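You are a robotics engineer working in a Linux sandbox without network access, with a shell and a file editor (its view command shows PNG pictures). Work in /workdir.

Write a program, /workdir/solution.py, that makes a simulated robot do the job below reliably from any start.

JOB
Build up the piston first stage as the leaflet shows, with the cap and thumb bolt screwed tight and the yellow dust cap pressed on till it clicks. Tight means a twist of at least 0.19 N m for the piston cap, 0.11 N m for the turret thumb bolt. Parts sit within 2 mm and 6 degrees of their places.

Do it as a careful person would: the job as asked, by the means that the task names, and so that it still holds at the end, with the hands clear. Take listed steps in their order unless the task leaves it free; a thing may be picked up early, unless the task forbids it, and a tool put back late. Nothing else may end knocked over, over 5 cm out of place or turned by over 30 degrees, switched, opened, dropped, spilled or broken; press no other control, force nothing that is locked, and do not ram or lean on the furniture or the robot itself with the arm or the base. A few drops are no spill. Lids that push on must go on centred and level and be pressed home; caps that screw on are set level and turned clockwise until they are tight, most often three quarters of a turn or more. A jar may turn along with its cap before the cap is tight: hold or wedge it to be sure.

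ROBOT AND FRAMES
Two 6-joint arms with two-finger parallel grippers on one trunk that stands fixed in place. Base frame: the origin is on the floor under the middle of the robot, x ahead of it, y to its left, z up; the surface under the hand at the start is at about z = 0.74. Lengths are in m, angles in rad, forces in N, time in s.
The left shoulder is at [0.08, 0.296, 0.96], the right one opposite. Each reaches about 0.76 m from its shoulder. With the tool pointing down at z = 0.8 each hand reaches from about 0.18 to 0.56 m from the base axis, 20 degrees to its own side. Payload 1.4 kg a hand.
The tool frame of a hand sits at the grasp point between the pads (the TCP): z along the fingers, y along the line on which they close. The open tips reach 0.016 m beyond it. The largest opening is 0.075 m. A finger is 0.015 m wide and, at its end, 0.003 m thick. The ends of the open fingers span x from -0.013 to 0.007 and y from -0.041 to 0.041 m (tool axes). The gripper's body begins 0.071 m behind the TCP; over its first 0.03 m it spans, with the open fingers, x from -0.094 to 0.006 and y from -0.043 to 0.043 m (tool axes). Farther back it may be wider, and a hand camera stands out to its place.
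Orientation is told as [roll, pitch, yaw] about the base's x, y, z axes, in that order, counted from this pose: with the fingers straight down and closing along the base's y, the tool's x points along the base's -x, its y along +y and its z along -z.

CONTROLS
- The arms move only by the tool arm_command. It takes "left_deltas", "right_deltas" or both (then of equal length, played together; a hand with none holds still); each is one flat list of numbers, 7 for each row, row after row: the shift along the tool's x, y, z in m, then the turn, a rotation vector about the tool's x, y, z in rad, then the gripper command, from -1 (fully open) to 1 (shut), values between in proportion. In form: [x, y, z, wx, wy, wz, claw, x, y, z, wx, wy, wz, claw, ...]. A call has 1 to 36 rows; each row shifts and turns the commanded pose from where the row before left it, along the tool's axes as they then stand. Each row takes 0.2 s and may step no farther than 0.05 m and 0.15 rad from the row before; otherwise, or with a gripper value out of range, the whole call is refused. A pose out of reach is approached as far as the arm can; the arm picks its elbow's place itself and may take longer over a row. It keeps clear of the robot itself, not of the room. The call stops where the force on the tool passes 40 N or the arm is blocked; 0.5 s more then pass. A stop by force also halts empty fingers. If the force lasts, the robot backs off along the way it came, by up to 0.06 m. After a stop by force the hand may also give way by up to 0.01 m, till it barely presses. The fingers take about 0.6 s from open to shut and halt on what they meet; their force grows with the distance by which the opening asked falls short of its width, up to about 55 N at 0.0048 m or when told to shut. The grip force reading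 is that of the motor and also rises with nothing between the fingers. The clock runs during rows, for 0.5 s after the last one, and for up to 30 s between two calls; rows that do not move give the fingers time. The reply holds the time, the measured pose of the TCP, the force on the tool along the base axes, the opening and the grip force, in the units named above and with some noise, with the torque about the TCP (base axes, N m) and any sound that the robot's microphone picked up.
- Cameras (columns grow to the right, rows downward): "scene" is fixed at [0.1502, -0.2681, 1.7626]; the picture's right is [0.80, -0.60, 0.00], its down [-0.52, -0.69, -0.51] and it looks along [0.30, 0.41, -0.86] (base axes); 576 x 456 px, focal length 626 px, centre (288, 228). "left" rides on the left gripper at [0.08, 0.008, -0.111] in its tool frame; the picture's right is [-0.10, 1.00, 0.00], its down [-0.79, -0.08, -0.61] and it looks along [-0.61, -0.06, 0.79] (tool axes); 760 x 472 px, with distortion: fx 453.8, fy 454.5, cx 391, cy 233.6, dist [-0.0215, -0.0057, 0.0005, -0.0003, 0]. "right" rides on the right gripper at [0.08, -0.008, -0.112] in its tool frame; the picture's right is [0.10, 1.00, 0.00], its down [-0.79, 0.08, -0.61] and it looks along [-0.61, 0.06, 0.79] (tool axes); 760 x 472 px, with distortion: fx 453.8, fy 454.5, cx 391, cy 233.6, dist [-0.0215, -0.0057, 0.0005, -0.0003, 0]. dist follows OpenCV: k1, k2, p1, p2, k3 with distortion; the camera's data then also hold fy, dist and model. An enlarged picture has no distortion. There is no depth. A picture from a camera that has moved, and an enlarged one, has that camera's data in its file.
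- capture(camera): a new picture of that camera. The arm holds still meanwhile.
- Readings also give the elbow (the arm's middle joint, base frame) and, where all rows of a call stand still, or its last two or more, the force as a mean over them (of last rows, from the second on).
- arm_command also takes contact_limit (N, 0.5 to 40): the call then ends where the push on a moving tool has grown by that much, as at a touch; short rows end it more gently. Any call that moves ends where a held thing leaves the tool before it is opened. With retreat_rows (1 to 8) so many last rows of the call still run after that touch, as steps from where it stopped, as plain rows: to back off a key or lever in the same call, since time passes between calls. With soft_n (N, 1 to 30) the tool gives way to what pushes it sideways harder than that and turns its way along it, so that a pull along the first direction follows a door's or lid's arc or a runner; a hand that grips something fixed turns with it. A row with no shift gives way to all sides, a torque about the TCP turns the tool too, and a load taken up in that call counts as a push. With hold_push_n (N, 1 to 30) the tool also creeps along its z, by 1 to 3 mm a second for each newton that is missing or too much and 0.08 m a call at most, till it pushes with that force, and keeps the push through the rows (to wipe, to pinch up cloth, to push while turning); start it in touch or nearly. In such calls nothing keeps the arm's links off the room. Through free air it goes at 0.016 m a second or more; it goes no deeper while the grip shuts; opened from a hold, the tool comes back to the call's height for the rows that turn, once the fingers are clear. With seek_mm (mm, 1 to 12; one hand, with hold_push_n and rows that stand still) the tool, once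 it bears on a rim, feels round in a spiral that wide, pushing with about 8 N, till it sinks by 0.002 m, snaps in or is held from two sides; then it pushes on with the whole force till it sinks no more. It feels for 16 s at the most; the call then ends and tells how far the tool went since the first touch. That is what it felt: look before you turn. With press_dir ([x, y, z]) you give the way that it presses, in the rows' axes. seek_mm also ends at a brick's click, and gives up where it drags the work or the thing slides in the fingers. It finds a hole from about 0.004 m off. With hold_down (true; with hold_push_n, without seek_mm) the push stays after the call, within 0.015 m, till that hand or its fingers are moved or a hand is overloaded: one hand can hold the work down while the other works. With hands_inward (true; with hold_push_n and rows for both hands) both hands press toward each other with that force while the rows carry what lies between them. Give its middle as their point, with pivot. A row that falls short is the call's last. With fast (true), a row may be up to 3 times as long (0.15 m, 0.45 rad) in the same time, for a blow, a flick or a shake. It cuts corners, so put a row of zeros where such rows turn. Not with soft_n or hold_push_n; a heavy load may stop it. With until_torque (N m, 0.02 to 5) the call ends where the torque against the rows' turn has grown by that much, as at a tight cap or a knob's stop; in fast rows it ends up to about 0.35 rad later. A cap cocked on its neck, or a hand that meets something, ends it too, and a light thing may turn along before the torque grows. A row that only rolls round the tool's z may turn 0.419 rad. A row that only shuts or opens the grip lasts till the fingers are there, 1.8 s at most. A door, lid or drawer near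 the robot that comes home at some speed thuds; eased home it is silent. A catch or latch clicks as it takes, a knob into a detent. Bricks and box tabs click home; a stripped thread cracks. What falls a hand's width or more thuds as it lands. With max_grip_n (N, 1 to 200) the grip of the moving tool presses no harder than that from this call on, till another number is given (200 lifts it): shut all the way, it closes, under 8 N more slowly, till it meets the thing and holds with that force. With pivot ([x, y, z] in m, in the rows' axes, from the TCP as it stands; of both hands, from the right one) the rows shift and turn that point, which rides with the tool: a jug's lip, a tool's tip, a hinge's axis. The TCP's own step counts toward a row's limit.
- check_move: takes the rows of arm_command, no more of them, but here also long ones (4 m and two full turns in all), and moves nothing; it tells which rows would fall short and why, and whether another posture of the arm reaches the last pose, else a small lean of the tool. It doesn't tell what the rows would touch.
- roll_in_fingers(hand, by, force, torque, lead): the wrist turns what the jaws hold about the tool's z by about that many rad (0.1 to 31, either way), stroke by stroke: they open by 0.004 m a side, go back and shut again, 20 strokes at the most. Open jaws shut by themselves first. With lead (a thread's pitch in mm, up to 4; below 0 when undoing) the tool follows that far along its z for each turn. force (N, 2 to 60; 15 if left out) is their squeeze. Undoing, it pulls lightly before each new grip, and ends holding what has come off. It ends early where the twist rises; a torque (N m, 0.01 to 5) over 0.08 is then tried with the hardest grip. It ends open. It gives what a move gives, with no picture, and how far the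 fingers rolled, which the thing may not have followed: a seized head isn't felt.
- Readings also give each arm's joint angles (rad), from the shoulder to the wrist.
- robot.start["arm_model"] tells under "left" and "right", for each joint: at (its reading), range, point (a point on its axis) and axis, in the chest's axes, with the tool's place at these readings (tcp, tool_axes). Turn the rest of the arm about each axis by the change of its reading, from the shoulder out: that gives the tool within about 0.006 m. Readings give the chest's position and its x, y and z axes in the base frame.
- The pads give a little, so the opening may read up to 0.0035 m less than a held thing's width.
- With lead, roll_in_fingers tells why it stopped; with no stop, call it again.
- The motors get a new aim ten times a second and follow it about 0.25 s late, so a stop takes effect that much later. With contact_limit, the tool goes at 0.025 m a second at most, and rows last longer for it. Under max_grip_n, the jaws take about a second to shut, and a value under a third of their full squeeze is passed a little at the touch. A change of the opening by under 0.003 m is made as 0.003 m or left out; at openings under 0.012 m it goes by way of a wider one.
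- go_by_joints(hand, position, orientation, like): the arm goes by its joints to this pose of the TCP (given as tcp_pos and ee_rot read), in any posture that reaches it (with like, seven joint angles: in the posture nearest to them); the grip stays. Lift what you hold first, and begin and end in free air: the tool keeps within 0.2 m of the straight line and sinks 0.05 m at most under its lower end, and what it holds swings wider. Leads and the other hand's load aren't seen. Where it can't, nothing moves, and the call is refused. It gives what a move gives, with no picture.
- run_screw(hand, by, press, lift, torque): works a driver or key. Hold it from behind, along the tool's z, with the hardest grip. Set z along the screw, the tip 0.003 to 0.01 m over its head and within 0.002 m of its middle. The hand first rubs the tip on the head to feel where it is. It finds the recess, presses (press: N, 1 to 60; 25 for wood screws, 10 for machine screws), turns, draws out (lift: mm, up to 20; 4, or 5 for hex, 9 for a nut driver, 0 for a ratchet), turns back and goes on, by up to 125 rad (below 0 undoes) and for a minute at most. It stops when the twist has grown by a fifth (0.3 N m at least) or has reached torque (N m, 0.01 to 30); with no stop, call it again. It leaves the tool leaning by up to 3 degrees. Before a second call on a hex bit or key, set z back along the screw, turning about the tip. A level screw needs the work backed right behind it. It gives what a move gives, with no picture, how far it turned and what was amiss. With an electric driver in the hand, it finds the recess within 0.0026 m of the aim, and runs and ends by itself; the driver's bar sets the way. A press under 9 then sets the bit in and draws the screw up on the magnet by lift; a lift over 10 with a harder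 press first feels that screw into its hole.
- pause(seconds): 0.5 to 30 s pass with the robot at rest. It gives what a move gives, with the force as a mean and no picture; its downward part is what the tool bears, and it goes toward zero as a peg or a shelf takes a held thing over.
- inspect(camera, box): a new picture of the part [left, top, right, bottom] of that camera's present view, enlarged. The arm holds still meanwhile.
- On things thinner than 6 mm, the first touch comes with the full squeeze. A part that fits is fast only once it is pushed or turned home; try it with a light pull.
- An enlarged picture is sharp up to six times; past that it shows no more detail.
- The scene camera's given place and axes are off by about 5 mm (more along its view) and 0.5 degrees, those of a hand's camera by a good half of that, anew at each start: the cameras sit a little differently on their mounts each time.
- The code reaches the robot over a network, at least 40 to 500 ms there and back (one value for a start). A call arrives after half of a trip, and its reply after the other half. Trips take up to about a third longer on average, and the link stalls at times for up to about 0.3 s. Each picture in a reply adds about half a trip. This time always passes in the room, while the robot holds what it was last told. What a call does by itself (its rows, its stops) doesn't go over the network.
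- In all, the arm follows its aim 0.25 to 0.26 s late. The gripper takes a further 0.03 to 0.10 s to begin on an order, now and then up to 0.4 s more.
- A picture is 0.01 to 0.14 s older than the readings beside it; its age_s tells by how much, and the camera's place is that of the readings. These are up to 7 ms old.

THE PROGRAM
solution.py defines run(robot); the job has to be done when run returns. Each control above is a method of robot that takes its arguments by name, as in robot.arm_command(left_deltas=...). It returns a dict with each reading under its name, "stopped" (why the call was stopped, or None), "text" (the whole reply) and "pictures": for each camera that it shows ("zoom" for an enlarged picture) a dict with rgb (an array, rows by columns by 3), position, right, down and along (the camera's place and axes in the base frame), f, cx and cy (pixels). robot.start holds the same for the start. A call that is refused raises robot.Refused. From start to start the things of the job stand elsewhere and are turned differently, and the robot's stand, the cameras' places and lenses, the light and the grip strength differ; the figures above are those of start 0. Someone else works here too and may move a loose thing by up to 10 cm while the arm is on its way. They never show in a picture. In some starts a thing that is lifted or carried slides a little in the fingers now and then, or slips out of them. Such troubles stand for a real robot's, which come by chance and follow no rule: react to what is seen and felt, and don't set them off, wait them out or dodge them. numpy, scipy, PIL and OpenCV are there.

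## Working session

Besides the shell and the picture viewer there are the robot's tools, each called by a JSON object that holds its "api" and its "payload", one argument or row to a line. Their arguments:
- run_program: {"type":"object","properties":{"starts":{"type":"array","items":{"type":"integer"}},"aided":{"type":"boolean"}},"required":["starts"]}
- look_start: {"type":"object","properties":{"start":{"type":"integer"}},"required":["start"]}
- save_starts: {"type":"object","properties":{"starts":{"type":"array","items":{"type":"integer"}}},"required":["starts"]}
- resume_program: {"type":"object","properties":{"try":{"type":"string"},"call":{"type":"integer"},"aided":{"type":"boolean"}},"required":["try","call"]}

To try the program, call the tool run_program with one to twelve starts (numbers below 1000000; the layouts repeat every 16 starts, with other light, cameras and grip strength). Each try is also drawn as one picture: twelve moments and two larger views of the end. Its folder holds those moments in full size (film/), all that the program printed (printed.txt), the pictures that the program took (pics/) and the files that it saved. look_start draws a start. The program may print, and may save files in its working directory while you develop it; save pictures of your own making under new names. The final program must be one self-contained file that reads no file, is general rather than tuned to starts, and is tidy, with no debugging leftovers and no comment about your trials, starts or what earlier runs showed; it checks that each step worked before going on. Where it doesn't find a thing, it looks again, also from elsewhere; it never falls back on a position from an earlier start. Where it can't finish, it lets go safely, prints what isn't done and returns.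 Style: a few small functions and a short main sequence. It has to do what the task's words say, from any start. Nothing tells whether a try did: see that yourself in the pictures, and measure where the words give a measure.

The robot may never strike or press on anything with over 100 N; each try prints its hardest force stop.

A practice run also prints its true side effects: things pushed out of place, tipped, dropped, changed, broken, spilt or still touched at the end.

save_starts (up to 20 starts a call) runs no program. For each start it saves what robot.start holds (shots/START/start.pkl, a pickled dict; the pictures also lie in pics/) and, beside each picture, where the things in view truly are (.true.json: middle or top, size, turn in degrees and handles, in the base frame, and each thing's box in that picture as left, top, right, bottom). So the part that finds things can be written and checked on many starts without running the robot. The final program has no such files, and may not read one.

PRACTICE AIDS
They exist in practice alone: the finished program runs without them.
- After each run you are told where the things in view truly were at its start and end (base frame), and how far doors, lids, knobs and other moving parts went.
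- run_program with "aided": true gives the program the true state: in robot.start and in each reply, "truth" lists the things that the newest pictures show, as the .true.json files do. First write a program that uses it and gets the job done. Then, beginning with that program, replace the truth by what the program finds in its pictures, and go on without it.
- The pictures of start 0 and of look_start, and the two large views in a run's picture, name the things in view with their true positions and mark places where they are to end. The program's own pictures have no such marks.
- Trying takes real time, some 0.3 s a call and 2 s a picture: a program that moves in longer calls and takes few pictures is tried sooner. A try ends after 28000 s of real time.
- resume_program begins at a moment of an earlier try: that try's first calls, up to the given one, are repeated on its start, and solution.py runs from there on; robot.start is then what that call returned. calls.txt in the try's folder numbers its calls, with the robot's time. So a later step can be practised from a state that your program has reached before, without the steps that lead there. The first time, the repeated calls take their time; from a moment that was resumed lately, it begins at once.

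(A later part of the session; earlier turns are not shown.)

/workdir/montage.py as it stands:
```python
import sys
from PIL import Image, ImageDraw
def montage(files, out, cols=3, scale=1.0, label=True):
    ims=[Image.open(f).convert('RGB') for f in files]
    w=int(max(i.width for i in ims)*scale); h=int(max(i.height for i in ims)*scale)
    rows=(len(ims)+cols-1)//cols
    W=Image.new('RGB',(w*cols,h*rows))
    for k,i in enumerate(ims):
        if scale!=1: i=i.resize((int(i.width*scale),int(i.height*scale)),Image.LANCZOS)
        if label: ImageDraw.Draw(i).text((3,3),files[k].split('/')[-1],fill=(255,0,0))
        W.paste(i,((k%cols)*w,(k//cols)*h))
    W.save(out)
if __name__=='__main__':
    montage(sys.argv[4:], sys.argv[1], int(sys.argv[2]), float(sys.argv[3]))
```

```bash
cd /workdir; d=$(ls -d runs/* | tail -1); cut -c1-1500 $d/printed.txt; ls $d/pics | wc -l
```

```text
cmd [ 0.43 -0.03  0.89] err mm [ 7.4  5.2 20.9] deg [-6.51 -7.34 -0.25] F [-5.7, 5.5, -2.9] [-0.29, -0.33, -0.03] q [0.653, 1.016, 0.0, 0.578, 1.377, 1.559, 0.651] None [] t 2.0 2.6
time_s: 2.0
left_tcp_pos: [0.4374, -0.0248, 0.9109]
left_ee_rot: [-0.114, -0.128, 0.003]
left_wrist_force: [-5.7, 5.5, -2.9]
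left_wrist_torque: [-0.29, -0.33, -0.03]
left_grip_width: 0.075
left_finger_force: 0.2
left_joint angles: [0.653, 1.016, 0.0, 0.578, 1.377, 1.559, 0.651]
left_elbow: [0.2541, 0.1508, 1.0989]
left hand out of reach, approached as far as the arm can: row 7 (row 7: joint 4 at its end (1 is at the shoulder); short by 0.01 m and 0.0 rad)
right_tcp_pos: [0.2905, -0.1655, 0.9825]
right_ee_rot: [0.017, -0.007, 0.0]
right_wrist_force: [-0.4, -0.4, -0.9]
right_wrist_torque: [-0.02, 0.02, -0.01]
right_grip_width: 0.075
right_finger_force: 0.0
right_joint angles: [0.449, 0.113, 0.0, 1.693, 1.319, 1.559, 0.449]
right_elbow: [0.105, -0.278, 1.2219]
left joints allow a turn about the tool's z of: [0.0, -1.396]
chest position: [0.0001, -0.0001, 0.96]
chest axes: [[1.0, 0.0, 0.0], [0.0, 1.0, 0.0], [0.0, 0.0, 1.0]]
dict_keys(['stopped', 'text', 'time_s', 'left_tcp_pos', 'left_ee_rot', 'left_wrist_force', 'left_wrist_torque', 'left_grip_width', 'left_finger_force', 'left_joint angles', 'left_elbow', 'left hand out of reach, approached as far as the arm can', 'right_tcp_pos', 'right_ee_rot', 'right_wrist_force', 'right_wrist_torque', 'right_grip_width', 'right_finger_force', 'right_joint angles', 'right_elbow', "left joints allow a turn about the tool's z of", 'chest position', 'chest axes', 'truth', 'pictures'])
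[{'name': 'valve seat', 'centre': [0.539, 0.128, 0.759], 'size': [0.012, 0.012, 0.016], 'yaw': 127.0, 'tilt': 0, 'foot_top_z': [0.751, 0.767]}, {'name': 'spring shim', 'centre': [0.335, 0.16, 0.761], 'size': [0.029, 0.029, 0.003], 'yaw': -90.0, 'tilt': 0, 'foot_top_z': [0.76, 0.763]}, {'name': 'main spring', 'centre': [0.31, -0.056, 0.765], 'size': [0.028, 0.028, 0.028], 'yaw': -171.0, 'tilt': 0, 'foot_top_z': [0.751, 0.779]}, {'name': 'piston', 'centre': [0.356, 0.339, 0.762], 'size': [0.033, 0.033, 0.045], 'yaw': 124.0, 'tilt': 180, 'foot_top_z': [0.74, 0.785]}, {'name': 'swivel washer', 'centre': [0.33, -0.155, 0.761], 'size': [0.034, 0.034, 0.003], 'yaw': -90.0, 'tilt': 0, 'foot_top_z': [0.76, 0.763]}, {'name': 'port turret', 'centre': [0.368, -0.274, 0.762], 'size': [0.038, 0.038, 0.022], 'yaw': 174.0, 'tilt': 0, 'foot_top_z': [0.751, 0.773]}, {'name': 'piston cap', 'centre': [0.4, 0.198, 0.772], 'size': [0.043, 0.043, 0.082], 'yaw': 25.0, 'tilt': 90, 'foot_top_z': [0.751, 0.794]}, {'name': 'turret thumb bolt', 'centre': [0.426, -0.211, 0.763], 'size': [0.026, 0.026, 0.025], 'yaw': -106.0, 'tilt': 0, 'foot_top_z': [0.751, 0.776]}, {'name': 'inlet dust cap', 'centre': [0.482, -0.15, 0.761], 'size': [0.029, 0.029, 0.02], 'yaw': -59.0, 'tilt': 0, 'foot_top_z': [0.751, 0.771]}, {'name': 'first stage body', 'centre': [0.43, -0.03, 0.794], 'size': [0.13, 0.1, 0.086], 'yaw': -90.0, 'tilt': 0, 'foot_top_z': [0.751, 0.837]}, {'name': 'first stage job board', 'centre': [0.405, -0.
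every row is in reach
left hand would fall short: row 1 (row 1: joint 4 at its end (1 is at the shoulder); short by 0.298 m and 0.0 rad; no clear posture reaches the last pose from here)
cmd [ 0.43 -0.03  0.89] err mm [ 7.9  4.9 20.9] deg [-6.68 -7.51 -0.27] F [-5.0, 4.2, -2.7] [-0.32, -0.37, 0.0] q [0.653, 1.011, 0.0, 0.588, 1.367, 1.559, 0.651] None [] t 2.9 1.3
cmd [ 0.43 -0.03  0.89] err mm [ 7.8  4.7 20.9] deg [-6.68 -7.62 -0.27] F [-6.1, 3.8, -2.8] [-0.31, -0.35, 0.02] q [0.653, 1.011, 0.0, 0.588, 1.367, 1.559, 0.651] None [] t 4.5 2.8
cmd [ 0.432 -0.03   0.89 ] err mm [10.2  1.7 15.9] deg [-6.96 -8.03 -0.2 ] F [-4.0, 4.3, -2.1] [-0.31, -0.35, -0.03] q [0.653, 1.035, 0.0, 0.562, 1.36, 1.559, 0.649] None [] t 5.3 2.2
cmd [ 0.434 -0.03   0.89 ] err mm [10.4  0.6 13.9] deg [-7.07 -8.09 -0.22] F [1.6, -1.5, -0.6] [-0.31, -0.34, -0.05] q [0.653, 1.049, 0.0, 0.545, 1.361, 1.559, 0.649] None [] t 6.1 2.1
cmd [ 0.436 -0.03   0.89 ] err mm [ 9.1  1.6 13.3] deg [-7.06 -8.15 -0.1 ] F [-4.1, 3.2, -2.3] [-0.28, -0.36, -0.03] q [0.649, 1.045, 0.0, 0.555, 1.354, 1.559, 0.649] None [] t 6.9 1.7
cmd [ 0.438 -0.03   0.89 ] err mm [ 7.1  1.6 13.3] deg [-7.06 -8.15 -0.1 ] F [-4.9, 2.4, -2.4] [-0.32, -0.38, -0.03] q [0.649, 1.045, 0.0, 0.553, 1.354, 1.559, 0.649] None [] t 7.7 1.4
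cmd [ 0.44 -0.03  0.89] err mm [11.9 -2.7 16.3] deg [-8.13 -9.59 -0.11] F [-5.4, 3.6, -2.2] [-0.39, -0.46, -0.01] q [0.648, 1.054, 0.0, 0.525, 1.342, 1.559, 0.649] None [] t 8.4 1.3
cmd [ 0.438 -0.03   0.89 ] err mm [10.4 -1.  10.3] deg [-7.35 -8.49 -0.15] F [-0.4, 0.1, -1.2] [-0.35, -0.35, 0.02] q [0.649, 1.065, 0.0, 0.527, 1.354, 1.559, 0.649] None [] t 9.2 1.4
cmd [ 0.436 -0.03   0.89 ] err mm [3.2 5.8 0.1] deg [-5.37 -6.02 -0.05] F [3.3, -3.3, -0.3] [-0.28, -0.31, 0.0] q [0.651, 1.065, 0.0, 0.569, 1.368, 1.559, 0.649] None [] t 10.0 1.3
cmd [ 0.434 -0.03   0.89 ] err mm [-3.4 10.6  2.2] deg [-4.41 -4.7  -0.18] F [3.2, -3.3, 0.2] [-0.21, -0.26, 0.02] q [0.653, 1.038, 0.0, 0.611, 1.381, 1.559, 0.649] None [] t 10.8 1.3
cmd [ 0.432 -0.03   0.89 ] err mm [-3.3 11.5  1.8] deg [-4.18 -4.29 -0.27] F [3.0, -1.2, -0.7] [-0.21, -0.23, -0.01] q [0.653, 1.035, 0.0, 0.62, 1.382, 1.559, 0.651] None [] t 11.7 1.9
cmd [ 0.43 -0.03  0.89] err mm [-7.9 16.2  3.1] deg [-3.44 -3.32 -0.21] F [3.4, -2.0, 0.2] [-0.15, -0.19, -0.04] q [0.654, 1.014, 0.0, 0.654, 1.391, 1.559, 0.651] None [] t 12.4 1.2
cmd [ 0.43  -0.028  0.89 ] err mm [-9.8 16.   2. ] deg [-3.04 -2.81 -0.13] F [2.6, -1.3, -0.2] [-0.15, -0.1, 0.0] q [0.653, 1.011, 0.0, 0.667, 1.393, 1.559, 0.651] None [] t 13.2 1.1
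cmd [ 0.43  -0.026  0.89 ] err mm [-13.5  17.7   2.6] deg [-2.47 -2.12 -0.16] F [3.0, -2.7, -0.1] [-0.1, -0.1, -0.03] q [0.653, 0.997, 0.0, 0.691, 1.398, 1.559, 0.649] None [] t 14.0 1.1
cmd [ 0.43  -0.024  0.89 ] err mm [-15.2  17.8   3. ] deg [-2.23 -1.78 -0.03] F [2.7, -1.7, 0.5] [-0.1, -0.1, 0.04] q [0.651, 0.99, 0.0, 0.703, 1.4, 1.559, 0.649] None [] t 14.8 1.2
cmd [ 0.43  -0.022  0.89 ] err mm [-17.8  19.2   3.3] deg [-1.78 -1.2  -0.02] F [3.2, -3.3, 0.7] [-0.07, -0.1, 0.02] q [0.649, 0.979, 0.0, 0.724, 1.403, 1.559, 0.649] None [] t 15.6 1.1
cmd [ 0.43 -0.02  0.89] err mm [-21.8  20.3   3.6] deg [-1.32 -0.63 -0.01] F [4.6, -4.7, 0.9] [-0.05, -0.04, 0.03] q [0.648, 0.967, 0.0, 0.747, 1.405, 1.559, 0.648] None [] t 16.3 1.0
cmd [ 0.43  -0.022  0.89 ] err mm [-22.3  22.1   3.1] deg [-1.32 -0.52 -0.01] F [1.0, -0.5, -0.8] [-0.09, -0.09, 0.04] q [0.649, 0.967, 0.0, 0.749, 1.405, 1.559, 0.649] None [] t 17.1 1.5
cmd [ 0.43  -0.024  0.89 ] err mm [-20.9  22.3   5.4] deg [-1.61 -0.97 -0.13] F [-1.4, 0.7, -0.1] [-0.1, -0.06, -0.01] q [0.651, 0.965, 0.0, 0.742, 1.403, 1.559, 0.649] None [] t 17.9 1.1
cmd [ 0.43  -0.026  0.89 ] err mm [-16.2  20.2  12.2] deg [-2.69 -2.4  -0.17] F [-2.5, 2.2, -1.8] [-0.09, -0.1, -0.02] q [0.651, 0.963, 0.0, 0.717, 1.4, 1.559, 0.649] None [] t 18.6 1.1
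cmd [ 0.43  -0.028  0.89 ] err mm [-15.7  20.8  13.2] deg [-2.93 -2.69 -0.3 ] F [-2.8, 2.7, -2.3] [-0.12, -0.1, -0.02] q [0.653, 0.963, 0.0, 0.712, 1.398, 1.559, 0.649] None [] t 19.4 1.1
cmd [ 0.43 -0.03  0.89] err mm [-11.2  18.9  15.6] deg [-3.73 -3.66 -0.23] F [-3.7, 3.8, -2.0] [-0.17, -0.1, -0.03] q [0.654, 0.97, 0.0, 0.686, 1.395, 1.559, 0.651] None [] t 20.2 1.1
cmd [ 0.43  -0.03   0.892] err mm [-5.6 14.6 15.9] deg [-4.59 -4.92 -0.31] F [-5.5, 3.5, -2.0] [-0.2, -0.22, -0.02] q [0.654, 0.981, 0.0, 0.656, 1.389, 1.559, 0.651] None [] t 21.0 1.1
cmd [ 0.43  -0.03   0.894] err mm [-5.5 14.  14.7] deg [-4.7  -4.98 -0.32] F [-3.6, 3.0, -2.3] [-0.19, -0.22, -0.05] q [0.654, 0.981, 0.0, 0.653, 1.388, 1.559, 0.651] None [] t 21.8 1.3
cmd [ 0.43  -0.03   0.896] err mm [-4.7 13.6 14.2] deg [-4.93 -5.26 -0.34] F [-2.9, 3.1, -1.6] [-0.21, -0.23, 0.01] q [0.654, 0.981, 0.0, 0.649, 1.388, 1.559, 0.651] None [] t 22.6 2.3
cmd [ 0.43  -0.03   0.898] err mm [-2.4 11.6 15.8] deg [-5.38 -6.01 -0.28] F [-5.1, 3.3, -2.3] [-0.21, -0.24, 0.0] q [0.654, 0.979, 0.0, 0.637, 1.386, 1.559, 0.651] None [] t 23.3 1.1
cmd [ 0.43 -0.03  0.9 ] err mm [ 2.5  7.9 16.3] deg [-6.29 -7.1  -0.28] F [-1.2, 1.3, -0.6] [-0.22, -0.27, -0.02] q [0.654, 0.988, 0.0, 0.611, 1.379, 1.559, 0.651] None [] t 24.1 1.2
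cmd [ 0.43  -0.03   0.898] err mm [ 1.   8.8 15.5] deg [-5.89 -6.58 -0.34] F [0.1, 0.8, 0.2] [-0.24, -0.28, -0.01] q [0.656, 0.993, 0.0, 0.611, 1.384, 1.559, 0.651] None [] t 24.9 1.1
cmd [ 0.43  -0.03   0.896] err mm [-1.  10.3 13.3] deg [-5.32 -5.78 -0.27] F [-1.4, 1.9, -0.4] [-0.21, -0.27, 0.01] q [0.654, 0.995, 0.0, 0.625, 1.386, 1.559, 0.651] None [] t 25.7 1.1
cmd [ 0.43  -0.03   0.894] err mm [-5.1 13.2  9.6] deg [-4.36 -4.69 -0.29] F [2.8, -1.4, -0.1] [-0.22, -0.17, 0.0] q [0.656, 0.998, 0.0, 0.642, 1.389, 1.559, 0.651] None [] t 26.4 1.3
cmd [ 0.43  -0.03   0.892] err mm [-5.3 13.6 10.7] deg [-4.3  -4.58 -0.29] F [1.2, -0.7, -0.1] [-0.16, -0.21, -0.05] q [0.654, 0.998, 0.0, 0.644, 1.389, 1.559, 0.651] None [] t 27.2 1.4
cmd [ 0.43 -0.03  0.89] err mm [-8.9 16.4  6.9] deg [-3.5  -3.49 -0.28] F [2.3, -1.6, -0.5] [-0.16, -0.15, -0.07] q [0.654, 1.002, 0.0, 0.661, 1.393, 1.559, 0.651] None [] t 28.0 1.7
cmd [ 0.43 -0.03  0.89] err mm [-9.3 17.1  6.2] deg [-3.21 -3.37 -0.32] F [1.6, -1.1, 0.4] [-0.14, -0.16, -0.01] q [0.656, 1.004, 0.0, 0.663, 1.395, 1.562, 0.651] None [] t 29.4 2.7
0.056 0.0
cmd [ 0.43 -0.03  0.89] err mm [-9.5 17.   6.1] deg [-3.33 -3.32 -0.33] F [0.1, 0.0, -1.7] [-0.17, -0.12, -0.01] q [0.656, 1.002, 0.0, 0.668, 1.391, 1.56, 0.651] None [] t 30.9 2.1
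0.038 0.1
cmd [ 0.43 -0.03  0.89] err mm [-10.7  18.    4.3] deg [-3.04 -2.92 -0.08] F [3.2, -1.4, 0.2] [-0.12, -0.17, 0.01] q [0.654, 1.004, 0.0, 0.672, 1.395, 1.56, 0.654] None [] t 32.3 2.0
0.019 0.1
cmd [ 0.43 -0.03  0.89] err mm [-10.9  17.9   4.3] deg [-3.04 -2.92 -0.08] F [2.7, -1.8, 0.7] [-0.15, -0.12, 0.02] q [0.656, 1.004, 0.0, 0.672, 1.395, 1.56, 0.654] None [] t 33.8 1.9
0.0 44.5
16
```

```bash
cd /workdir; ls runs/003_start2/pics; python3 montage.py m.png 2 1 runs/003_start2/pics/001*.png runs/003_start2/pics/002*.png runs/003_start2/pics/003*.png runs/003_start2/pics/005*.png
cat > kin.py <<'EOF'
import numpy as np, pickle
from scipy.spatial.transform import Rotation as Rot
for s in [0,2,5]:
  st=pickle.load(open(f'/workdir/shots/{s}/start.pkl','rb'))
  for h in ['left','right']:
    m=st['arm_model'][h]
    # bring to zero pose
    P=np.array(m['point']);A=np.array(m['axis']);at=np.array(m['at']);tcp=np.array(m['tcp']);R=np.array(m['tool_axes']).T
    q=np.array([0,0,0,np.pi/2,np.pi/2,np.pi/2,0])
    for i in range(7):
        if i==2: continue
        M=Rot.from_rotvec(A[i]/np.linalg.norm(A[i])*(q[i]-at[i])).as_matrix()
        o=P[i].copy()
        P[i+1:]=(P[i+1:]-o)@M.T+o;A[i+1:]=A[i+1:]@M.T;tcp=M@(tcp-o)+o;R=M@R
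    np.set_printoptions(precision=4,suppress=True,linewidth=200)
    print(s,h,P.ravel(),A.round(3).ravel(),tcp,R.ravel())
EOF
python3 kin.py
```

```text
000_left.json
000_left.png
000_right.json
000_right.png
000_scene.json
000_scene.png
006_zoom.json
006_zoom.png
043_left.json
043_left.png
045_left.json
045_left.png
048_left.json
048_left.png
050_left.json
050_left.png
0 left [ 0.06    0.3    -0.0409  0.08    0.3    -0.      0.08    0.3    -0.      0.08    0.2999  0.264   0.325   0.3     0.324   0.3645  0.3     0.25    0.325   0.3     0.2147] [ 0.  0. -1.  0.  1.  0.  0.  0.  0.  0.  1.  0.  0.  1.  0.  1. -0. -0.  0.  0.  1.] [0.281  0.3    0.0837] [-1.      0.0001 -0.0001  0.0002  1.     -0.      0.0001 -0.     -1.    ]
0 right [ 0.06   -0.3    -0.0409  0.08   -0.3     0.      0.08   -0.3     0.      0.08   -0.2999  0.264   0.325  -0.3     0.324   0.3645 -0.3     0.2499  0.325  -0.3     0.2147] [ 0.  0.  1. -0.  1.  0.  0.  0.  0. -0.  1. -0. -0.  1.  0. -1. -0.  0. -0. -0. -1.] [ 0.281  -0.3     0.0837] [-1.     -0.0001 -0.0001 -0.0001  1.     -0.      0.0001 -0.     -1.    ]
2 left [ 0.06    0.3    -0.0409  0.08    0.2999 -0.      0.08    0.2999 -0.      0.08    0.2999  0.264   0.3249  0.3     0.3241  0.3645  0.3     0.2501  0.3249  0.3     0.2148] [ 0.  0. -1. -0.  1.  0.  0.  0.  0. -0.  1. -0. -0.  1. -0.  1.  0.  0. -0. -0.  1.] [0.281  0.3    0.0838] [-1.     -0.      0.0002 -0.0001  1.      0.     -0.0002  0.0001 -1.    ]
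2 right [ 0.06   -0.3    -0.0409  0.08   -0.3     0.      0.08   -0.3     0.      0.08   -0.2999  0.264   0.325  -0.2999  0.324   0.3646 -0.2999  0.25    0.3251 -0.3     0.2147] [ 0.  0.  1. -0.  1.  0.  0.  0.  0. -0.  1. -0. -0.  1. -0. -1. -0. -0.  0. -0. -1.] [ 0.281  -0.3     0.0837] [-1.     -0.0001  0.0001 -0.0001  1.     -0.     -0.0001  0.     -1.    ]
5 left [ 0.06    0.3    -0.0409  0.08    0.3     0.      0.08    0.3     0.      0.08    0.3     0.2641  0.325   0.3     0.324   0.3645  0.3001  0.25    0.325   0.3001  0.2147] [ 0.  0. -1. -0.  1.  0.  0.  0.  0. -0.  1.  0. -0.  1.  0.  1.  0. -0.  0. -0.  1.] [0.281  0.3001 0.0837] [-1.      0.     -0.      0.      1.      0.      0.0001 -0.     -1.    ]
5 right [ 0.06   -0.3    -0.0409  0.08   -0.2999  0.      0.08   -0.2999  0.      0.08   -0.3     0.264   0.325  -0.3     0.324   0.3645 -0.3     0.25    0.3251 -0.3     0.2147] [ 0.  0.  1.  0.  1.  0.  0.  0.  0.  0.  1. -0.  0.  1. -0. -1.  0. -0.  0.  0. -1.] [ 0.281  -0.3     0.0837] [-1.      0.      0.0001 -0.      1.      0.     -0.0001  0.     -1.    ]Traceback (most recent call last):
  File "/workdir/montage.py", line 14, in <module>
    montage(sys.argv[4:], sys.argv[1], int(sys.argv[2]), float(sys.argv[3]))
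    ~~~~~~~^^^^^^^^^^^^^^^^^^^^^^^^^^^^^^^^^^^^^^^^^^^^^^^^^^^^^^^^^^^^^^^^^
  File "/workdir/montage.py", line 4, in montage
    ims=[Image.open(f).convert('RGB') for f in files]
         ~~~~~~~~~~^^^
    fp = builtins.open(filename, "rb")
FileNotFoundError: [Errno 2] No such file or directory: 'runs/003_start2/pics/001*.png'
```

View /workdir/m.png

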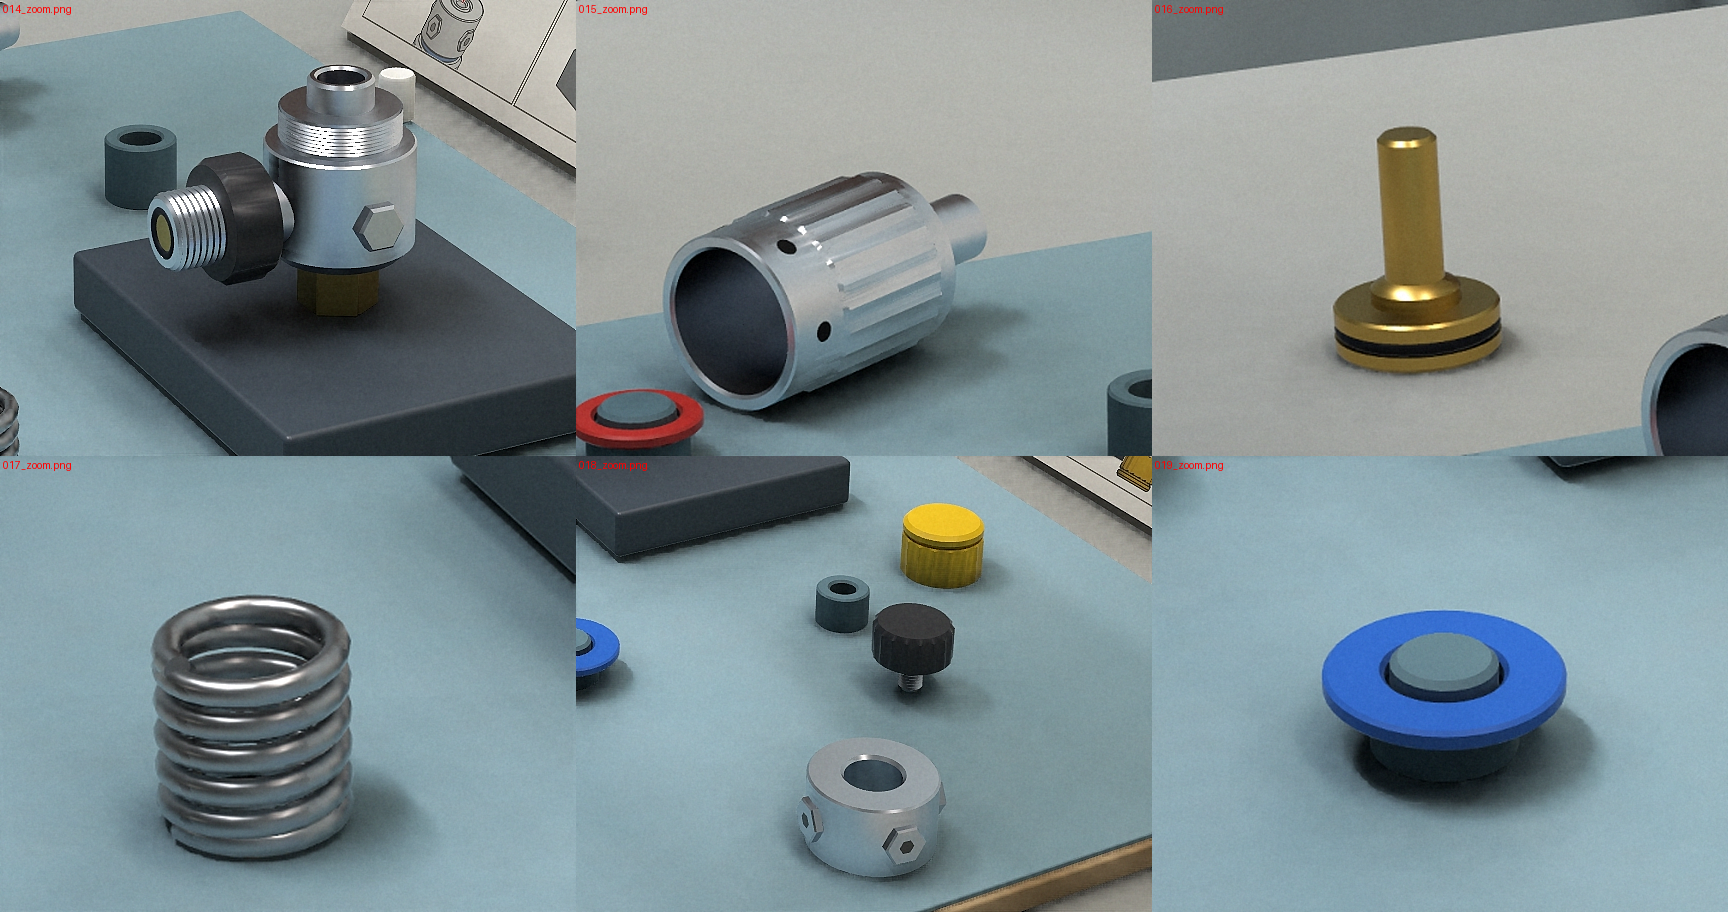

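```bash
cd /workdir; d=runs/003_start2/pics; python3 montage.py m.png 2 1 $d/006_zoom.png $d/043_left.png $d/048_left.png $d/050_left.png
```

```text
(no output)
```

View /workdir/m.png

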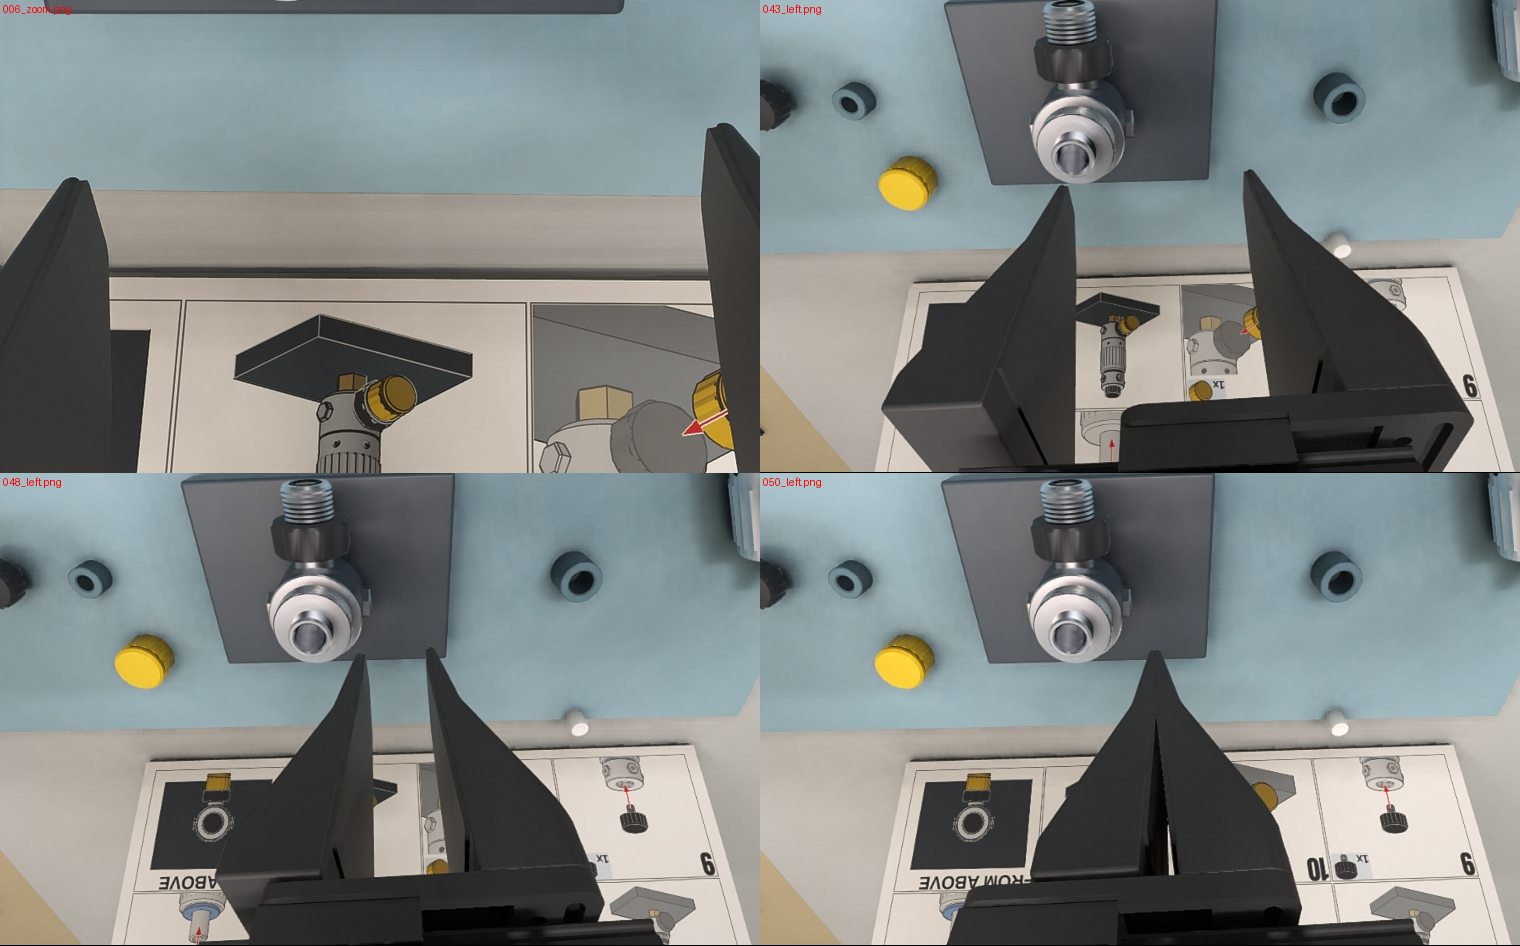

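```bash
mkdir -p /workdir/dev && cd /workdir
cat > dev/k0.py <<'EOF'
import numpy as np, time, pickle, json
from scipy.spatial.transform import Rotation as Rot
DOWN=np.diag([-1.,1,-1])
SIDE={'left':1,'right':-1}
def rot(v): return Rot.from_rotvec(v).as_matrix()
def frame(R,p):
    T=np.eye(4);T[:3,:3]=R;T[:3,3]=p;return T
def tool(p,yaw,pitch):
    return frame(rot([0,0,yaw])@rot([0,-pitch,0])@DOWN,p)
def reading(r,h):
    return frame(Rot.from_euler('xyz',r[h+'_ee_rot']).as_matrix()@DOWN,r[h+'_tcp_pos'])
def fk(h,q):
    # q: swing, shoulder, elbow, wrist pitch, wrist yaw, roll ; all about fixed signs
    R=rot([0,0,q[0]]);p=np.array([.06,.3*SIDE[h],.96])+R@[.02,0,0]
    R=R@rot([0,q[1],0]);p=p+R@[0,0,.264]
    R=R@rot([0,q[2]-np.pi/2,0]);p=p+R@[.245,0,.06]
    R=R@rot([0,q[3]-np.pi/2,0]);p=p+R@[0,0,-.074]
    R=R@rot([q[4],0,0])@rot([0,0,q[5]])@DOWN
    return frame(R,p+R@[.044,0,.1663])
def ik(h,T):
    R=T[:3,:3];w=T[:3,3]-R@[.044,0,.1663]-[.06,.3*SIDE[h],.96]
    q0=np.arctan2(w[1],w[0])
    a,q4,q5=Rot.from_matrix(rot([0,0,-q0])@R@DOWN).as_euler('YXZ')
    r=np.hypot(w[0],w[1])-.02+.074*np.sin(a);z=w[2]+.074*np.cos(a)
    L=np.hypot(.245,.06);d=np.hypot(r,z)
    c=(d*d-.264**2-L*L)/(2*.264*L)
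    if abs(c)>1: return None
    b=np.arccos(c);q1=np.arctan2(r,z)-np.arctan2(L*np.sin(b),.264+L*c)
    q2=b+np.arctan2(.06,.245)
    return np.array([q0,q1,q2,a+np.pi-q1-q2,q4,q5])
def rows_between(A,B,g,step=0.03,turn=0.12,n=None):
    d=B[:3,3]-A[:3,3];w=Rot.from_matrix(A[:3,:3].T@B[:3,:3]).as_rotvec()
    n=n or max(1,int(np.ceil(max(np.linalg.norm(d)/step,np.linalg.norm(w)/turn))))
    rows=[];R=A[:3,:3]
    for i in range(n):
        rows+=list(R.T@d/n)+list(w/n)+[g];R=R@rot(w/n)
    return [float(x) for x in rows]
EOF
python3 - <<'EOF'
import sys; sys.path.insert(0,'/workdir/dev')
from k0 import *
np.set_printoptions(precision=3,suppress=True,linewidth=200)
st=pickle.load(open('/workdir/shots/0/start.pkl','rb'))
for h in SIDE:
    T=reading(st,h);q=ik(h,T);print(q,st[h+'_joint angles'],np.abs(fk(h,q)-T).max())
EOF
cat > dev/t1.py <<'EOF'
def run(robot):
    np.set_printoptions(precision=1,suppress=True,linewidth=200)
    h='left';cmd=[reading(robot.start,h)];log=[]
    def go(T,g=-1,tail=0,tag='',**kw):
        r=robot.arm_command(left_deltas=rows_between(cmd[0],T,g)+[0,0,0,0,0,0,g]*tail,**kw);cmd[0]=T
        M=reading(r,h)
        log.append((tag,ik(h,T),ik(h,M),T,M,r[h+'_wrist_force'],r[h+'_wrist_torque']))
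        return r
    T0=tool([0.43,-0.03,0.87],-0.73,0.5)
    go(tool([0.35,0.1,0.92],-0.73,0.5));go(T0,tail=2,tag='start');robot.capture(camera=h)
    q0=ik(h,T0)
    for j in range(6):
        q=q0.copy();s=[0.003,0.003,0.003,0.008,0.008,0.01][j]
        for k in [1]*4+[-1]*8+[1]*4:
            q[j]+=k*s;go(fk(h,q),tag=j)
            if j in(0,4): robot.capture(camera=h)
    pickle.dump(log,open('log.pkl','wb'))
EOF
cat dev/k0.py dev/t1.py > solution.py
```

```text
[-0.197  0.119  1.602  1.419  0.013  0.195] [0.197, 0.117, 0.0, 1.602, 1.417, 1.583, 0.194] 2.220446049250313e-16
[-0.391  0.103  1.718  1.331 -0.002  0.386] [-0.391, 0.105, 0.0, 1.717, 1.332, 1.574, -0.386] 4.440892098500626e-16
```

{"api": "run_program", "payload": {
  "starts": [2]
}}

```text
start 2: the program ran to its end; ended at 82 s after 131 calls; force stops 0; side effects: none; picture: runs/004_start2/film.png
truly, at the start (base frame, m): valve seat middle [0.539, 0.128, 0.759], turned 127.0 degrees; spring shim middle [0.335, 0.16, 0.761], turned -90.0 degrees; main spring middle [0.31, -0.056, 0.765], turned -171.0 degrees; piston middle [0.356, 0.339, 0.762], turned 124.0 degrees; swivel washer middle [0.33, -0.155, 0.761], turned -90.0 degrees; port turret middle [0.368, -0.274, 0.762], turned 174.0 degrees; piston cap middle [0.4, 0.198, 0.772], turned 25.0 degrees; turret thumb bolt middle [0.426, -0.211, 0.763], turned -106.0 degrees; inlet dust cap middle [0.482, -0.15, 0.761], turned -59.0 degrees; first stage body middle [0.43, -0.03, 0.794], turned -90.0 degrees; first stage job board middle [0.405, -0.03, 0.755], turned -90.0 degrees; first stage leaflet middle [0.673, 0.021, 0.873], turned -89.0 degrees
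truly, at the end (base frame, m): valve seat middle [0.539, 0.128, 0.759], turned 127.0 degrees; spring shim middle [0.335, 0.16, 0.761], turned -90.0 degrees; main spring middle [0.31, -0.056, 0.765], turned -171.0 degrees; piston middle [0.356, 0.339, 0.762], turned 124.0 degrees; swivel washer middle [0.33, -0.155, 0.761], turned -90.0 degrees; port turret middle [0.368, -0.274, 0.762], turned 174.0 degrees; piston cap middle [0.4, 0.198, 0.772], turned 25.0 degrees; turret thumb bolt middle [0.426, -0.211, 0.763], turned -106.0 degrees; inlet dust cap middle [0.482, -0.15, 0.761], turned -59.0 degrees; first stage body middle [0.43, -0.03, 0.794], turned -90.0 degrees; first stage job board middle [0.405, -0.03, 0.755], turned -90.0 degrees; first stage leaflet middle [0.673, 0.021, 0.873], turned -89.0 degrees
```

```bash
cd /workdir; d=runs/004_start2; ls $d; python3 - <<'EOF'
import pickle,numpy as np,glob
np.set_printoptions(precision=1,suppress=True,linewidth=200)
L=pickle.load(open(glob.glob('/workdir/runs/004_start2/**/log.pkl',recursive=True)[0],'rb'))
q0=L[1][1]
print('start err',(L[1][2]-L[1][1])*1000,(L[1][4]-L[1][3])[:3,3]*1000, q0*57.3)
for j in range(6):
    X=[l for l in L if l[0]==j]
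    print(j,'cmd',np.array([l[1][j]-q0[j] for l in X])*1000)
    print(j,'got',np.array([l[2][j]-q0[j] for l in X])*1000)
    print('   others err last',(X[-1][2]-X[-1][1])*1000,X[-1][5],X[-1][6])
EOF
python3 montage.py m.png 2 1 $(ls $d/pics/*left.png | sed -n '2p;10p')
```

```text
calls.txt
film
film.png
log.pkl
pics
printed.txt
solution.py
start err [  2.3 -21.6  22.  -17.2 -13.1  -8.9] [-1.   0.   4.6] [-41.7  36.5  83.5  31.4  -0.1  -0.1]
0 cmd [  3.   6.   9.  12.   9.   6.   3.  -0.  -3.  -6.  -9. -12.  -9.  -6.  -3.  -0.]
0 got [ 3.4  4.4  5.7  8.1  7.   4.3  3.4  2.6  1.1 -1.1 -5.5 -7.5 -7.2 -6.4 -4.9 -2.5]
   others err last [ -2.5 -18.2  16.8 -15.6 -10.3  -2.2] [-1.3, 2.2, -0.3] [-0.02, 0.0, 0.0]
1 cmd [  3.   6.   9.  12.   9.   6.   3.  -0.  -3.  -6.  -9. -12.  -9.  -6.  -3.  -0.]
1 got [-12.1 -11.7 -11.8  -4.4  -4.1  -3.1  -3.1  -3.9  -4.2  -5.   -4.9  -5.   -4.6  -4.6  -3.5  -4.2]
   others err last [-1.1 -4.2  4.5 -4.3 -4.9 -3.4] [2.0, -2.0, -0.3] [0.02, -0.01, 0.03]
2 cmd [  3.   6.   9.  12.   9.   6.   3.   0.  -3.  -6.  -9. -12.  -9.  -6.  -3.   0.]
2 got [  7.6   9.1   9.   14.5  14.1  15.2   8.5   4.   -3.2  -2.1 -14.1 -15.5 -14.   -8.6  -5.9  -5.9]
   others err last [-0.1 -3.5 -5.9 -0.6 -5.4 -2.5] [0.2, 0.2, -0.5] [0.03, 0.02, 0.0]
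3 cmd [  8.  16.  24.  32.  24.  16.   8.   0.  -8. -16. -24. -32. -24. -16.  -8.   0.]
3 got [  3.6  12.5  11.5  28.4  27.1  20.   13.1   7.1   6.6  -7.7 -15.2 -23.2 -20.  -21.1 -19.9  -9.8]
   others err last [-2.8 -4.6  1.4 -9.8 -1.1 -1.9] [-0.1, -0.4, -0.1] [0.02, -0.06, 0.01]
4 cmd [  8.  16.  24.  32.  24.  16.   8.   0.  -8. -16. -24. -32. -24. -16.  -8.   0.]
4 got [ -0.6   6.5  16.1  22.9  21.5  22.2  17.2  11.   -0.9  -1.2 -14.5 -25.1 -21.2 -18.4 -17.2  -8.3]
   others err last [-2.2 -3.8  3.3 -0.5 -8.3 -2.4] [-2.4, 1.3, -1.2] [-0.05, 0.0, -0.04]
5 cmd [ 10.  20.  30.  40.  30.  20.  10.   0. -10. -20. -30. -40. -30. -20. -10.   0.]
5 got [  6.2  13.7  22.   29.9  28.5  25.6  17.2   7.1  -2.6 -12.8 -20.1 -28.9 -32.1 -27.2 -15.7  -6.5]
   others err last [-0.6 -4.9  4.1 -2.2 -1.6 -6.5] [0.8, -1.8, 1.0] [0.05, 0.02, -0.02]
```

View /workdir/m.png

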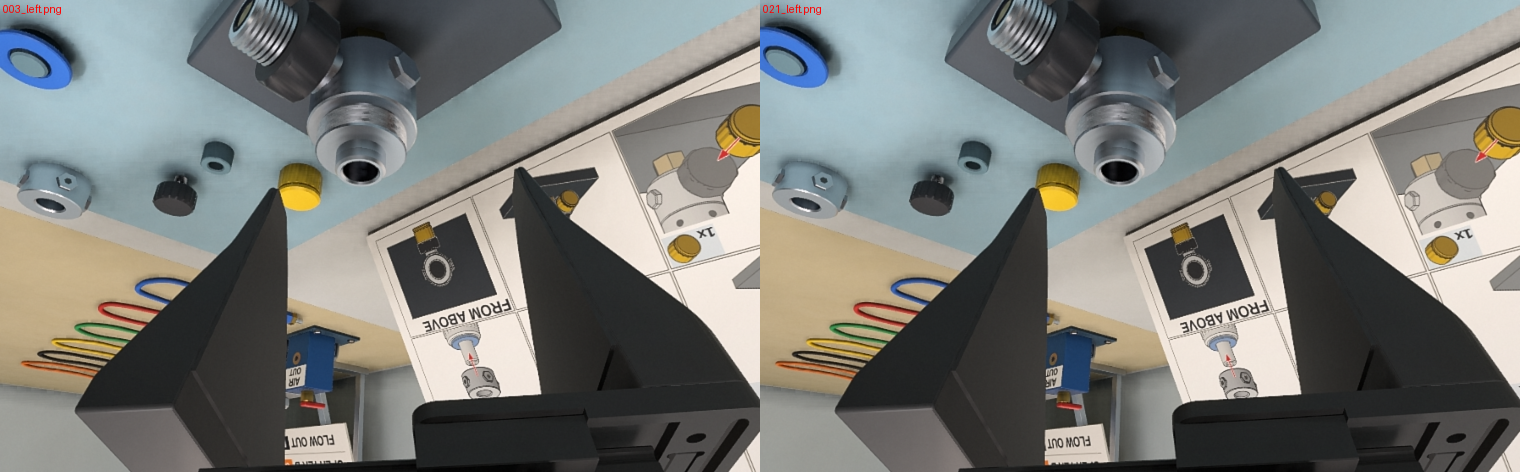

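```bash
cd /workdir; cat > dev/t2.py <<'EOF'
def proj(pic,P):
    d=np.array(P)-pic['position'];z=d@pic['along']
    return np.array([pic['cx']+pic['f']*(d@pic['right'])/z,pic['cy']+pic['f']*(d@pic['down'])/z]),z
def run(robot):
    np.set_printoptions(precision=1,suppress=True,linewidth=200)
    cmd={h:reading(robot.start,h) for h in SIDE};log=[];shots=[]
    home=dict(cmd)
    def path(h,Ts,g=-1,tail=0,**kw):
        rows=[]
        for T in Ts: rows+=rows_between(cmd[h],T,g,step=0.045,turn=0.14);cmd[h]=T
        return robot.arm_command(**{h+'_deltas':rows+[0,0,0,0,0,0,g]*tail},**kw)
    truth={t['name']:t for t in robot.start['truth']}
    def zoom(cam,pic,P,size,tag,r):
        u,z=proj(pic,P);H,W=pic['rgb'].shape[:2]
        hh=max(pic['f']*size/z/2,H/12);hw=hh*W/H
        u=np.clip(u,[hw,hh],[W-hw,H-hh])
        z=robot.inspect(camera=cam,box=[float(u[0]-hw),float(u[1]-hh),float(u[0]+hw),float(u[1]+hh)])['pictures']['zoom']
        shots.append(dict(tag=tag,cam=cam,pic=z,wide=pic if cam!='scene' else None,T=reading(r,cam) if cam!='scene' else None))
    names=['valve seat','spring shim','main spring','piston','swivel washer','port turret','piston cap','turret thumb bolt','inlet dust cap','first stage body']
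    for n in names:
        if n not in truth: continue
        P=np.array(truth[n]['centre'])
        if n=='first stage body': P+=[-0.01,0,0.01]
        zoom('scene',robot.start['pictures']['scene'],P,max(truth[n]['size'])*1.0+0.02,n,None)
    for h in SIDE:
      for n in names:
        if n not in truth: continue
        P=np.array(truth[n]['centre'])
        if n!='first stage body' and (P[1]>0)!=(h=='left'): continue
        if n=='first stage body': P+=[0,0,0.02]
        yaw=np.arctan2(P[1]-.3*SIDE[h],P[0]-.06)
        T=tool(P+[0,0,0.055]-0.03*np.array([np.cos(yaw),np.sin(yaw),0]),yaw,0.5)
        if ik(h,T) is None: continue
        A=cmd[h].copy();A[2,3]=max(A[2,3],0.9);B=T.copy();B[2,3]=0.9
        r=path(h,[A,B,T],tail=2)
        pic=robot.capture(camera=h)['pictures'][h]
        zoom(h,pic,P,max(truth[n]['size'])*0.6+0.05,n,r)
      if h=='left':
        q0=ik(h,cmd[h]);rng=np.random.default_rng(0)
        for amp,n,hold in [(1,8,1),(1,6,2),(1.6,12,1)]:
          for k in range(5):
            q=q0+rng.normal(size=6)*0.004
            A=np.array([8,22,22,20,18,14])*1e-3*amp
            Ts=[fk(h,q+A*(-1)**i*(1-0.8*i/n)) for i in range(n) for _ in range(hold)]+[fk(h,q)]
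            r=path(h,Ts);M=reading(r,h)
            print(amp,n,hold,(ik(h,M)-q)*1000,(M[:3,3]-cmd[h][:3,3])*1000)
      A=cmd[h].copy();A[2,3]=0.92
      path(h,[A,home[h]])
    pickle.dump((truth,shots),open('shots.pkl','wb'))
EOF
cat dev/k0.py dev/t2.py > solution.py
```

```text
(no output)
```

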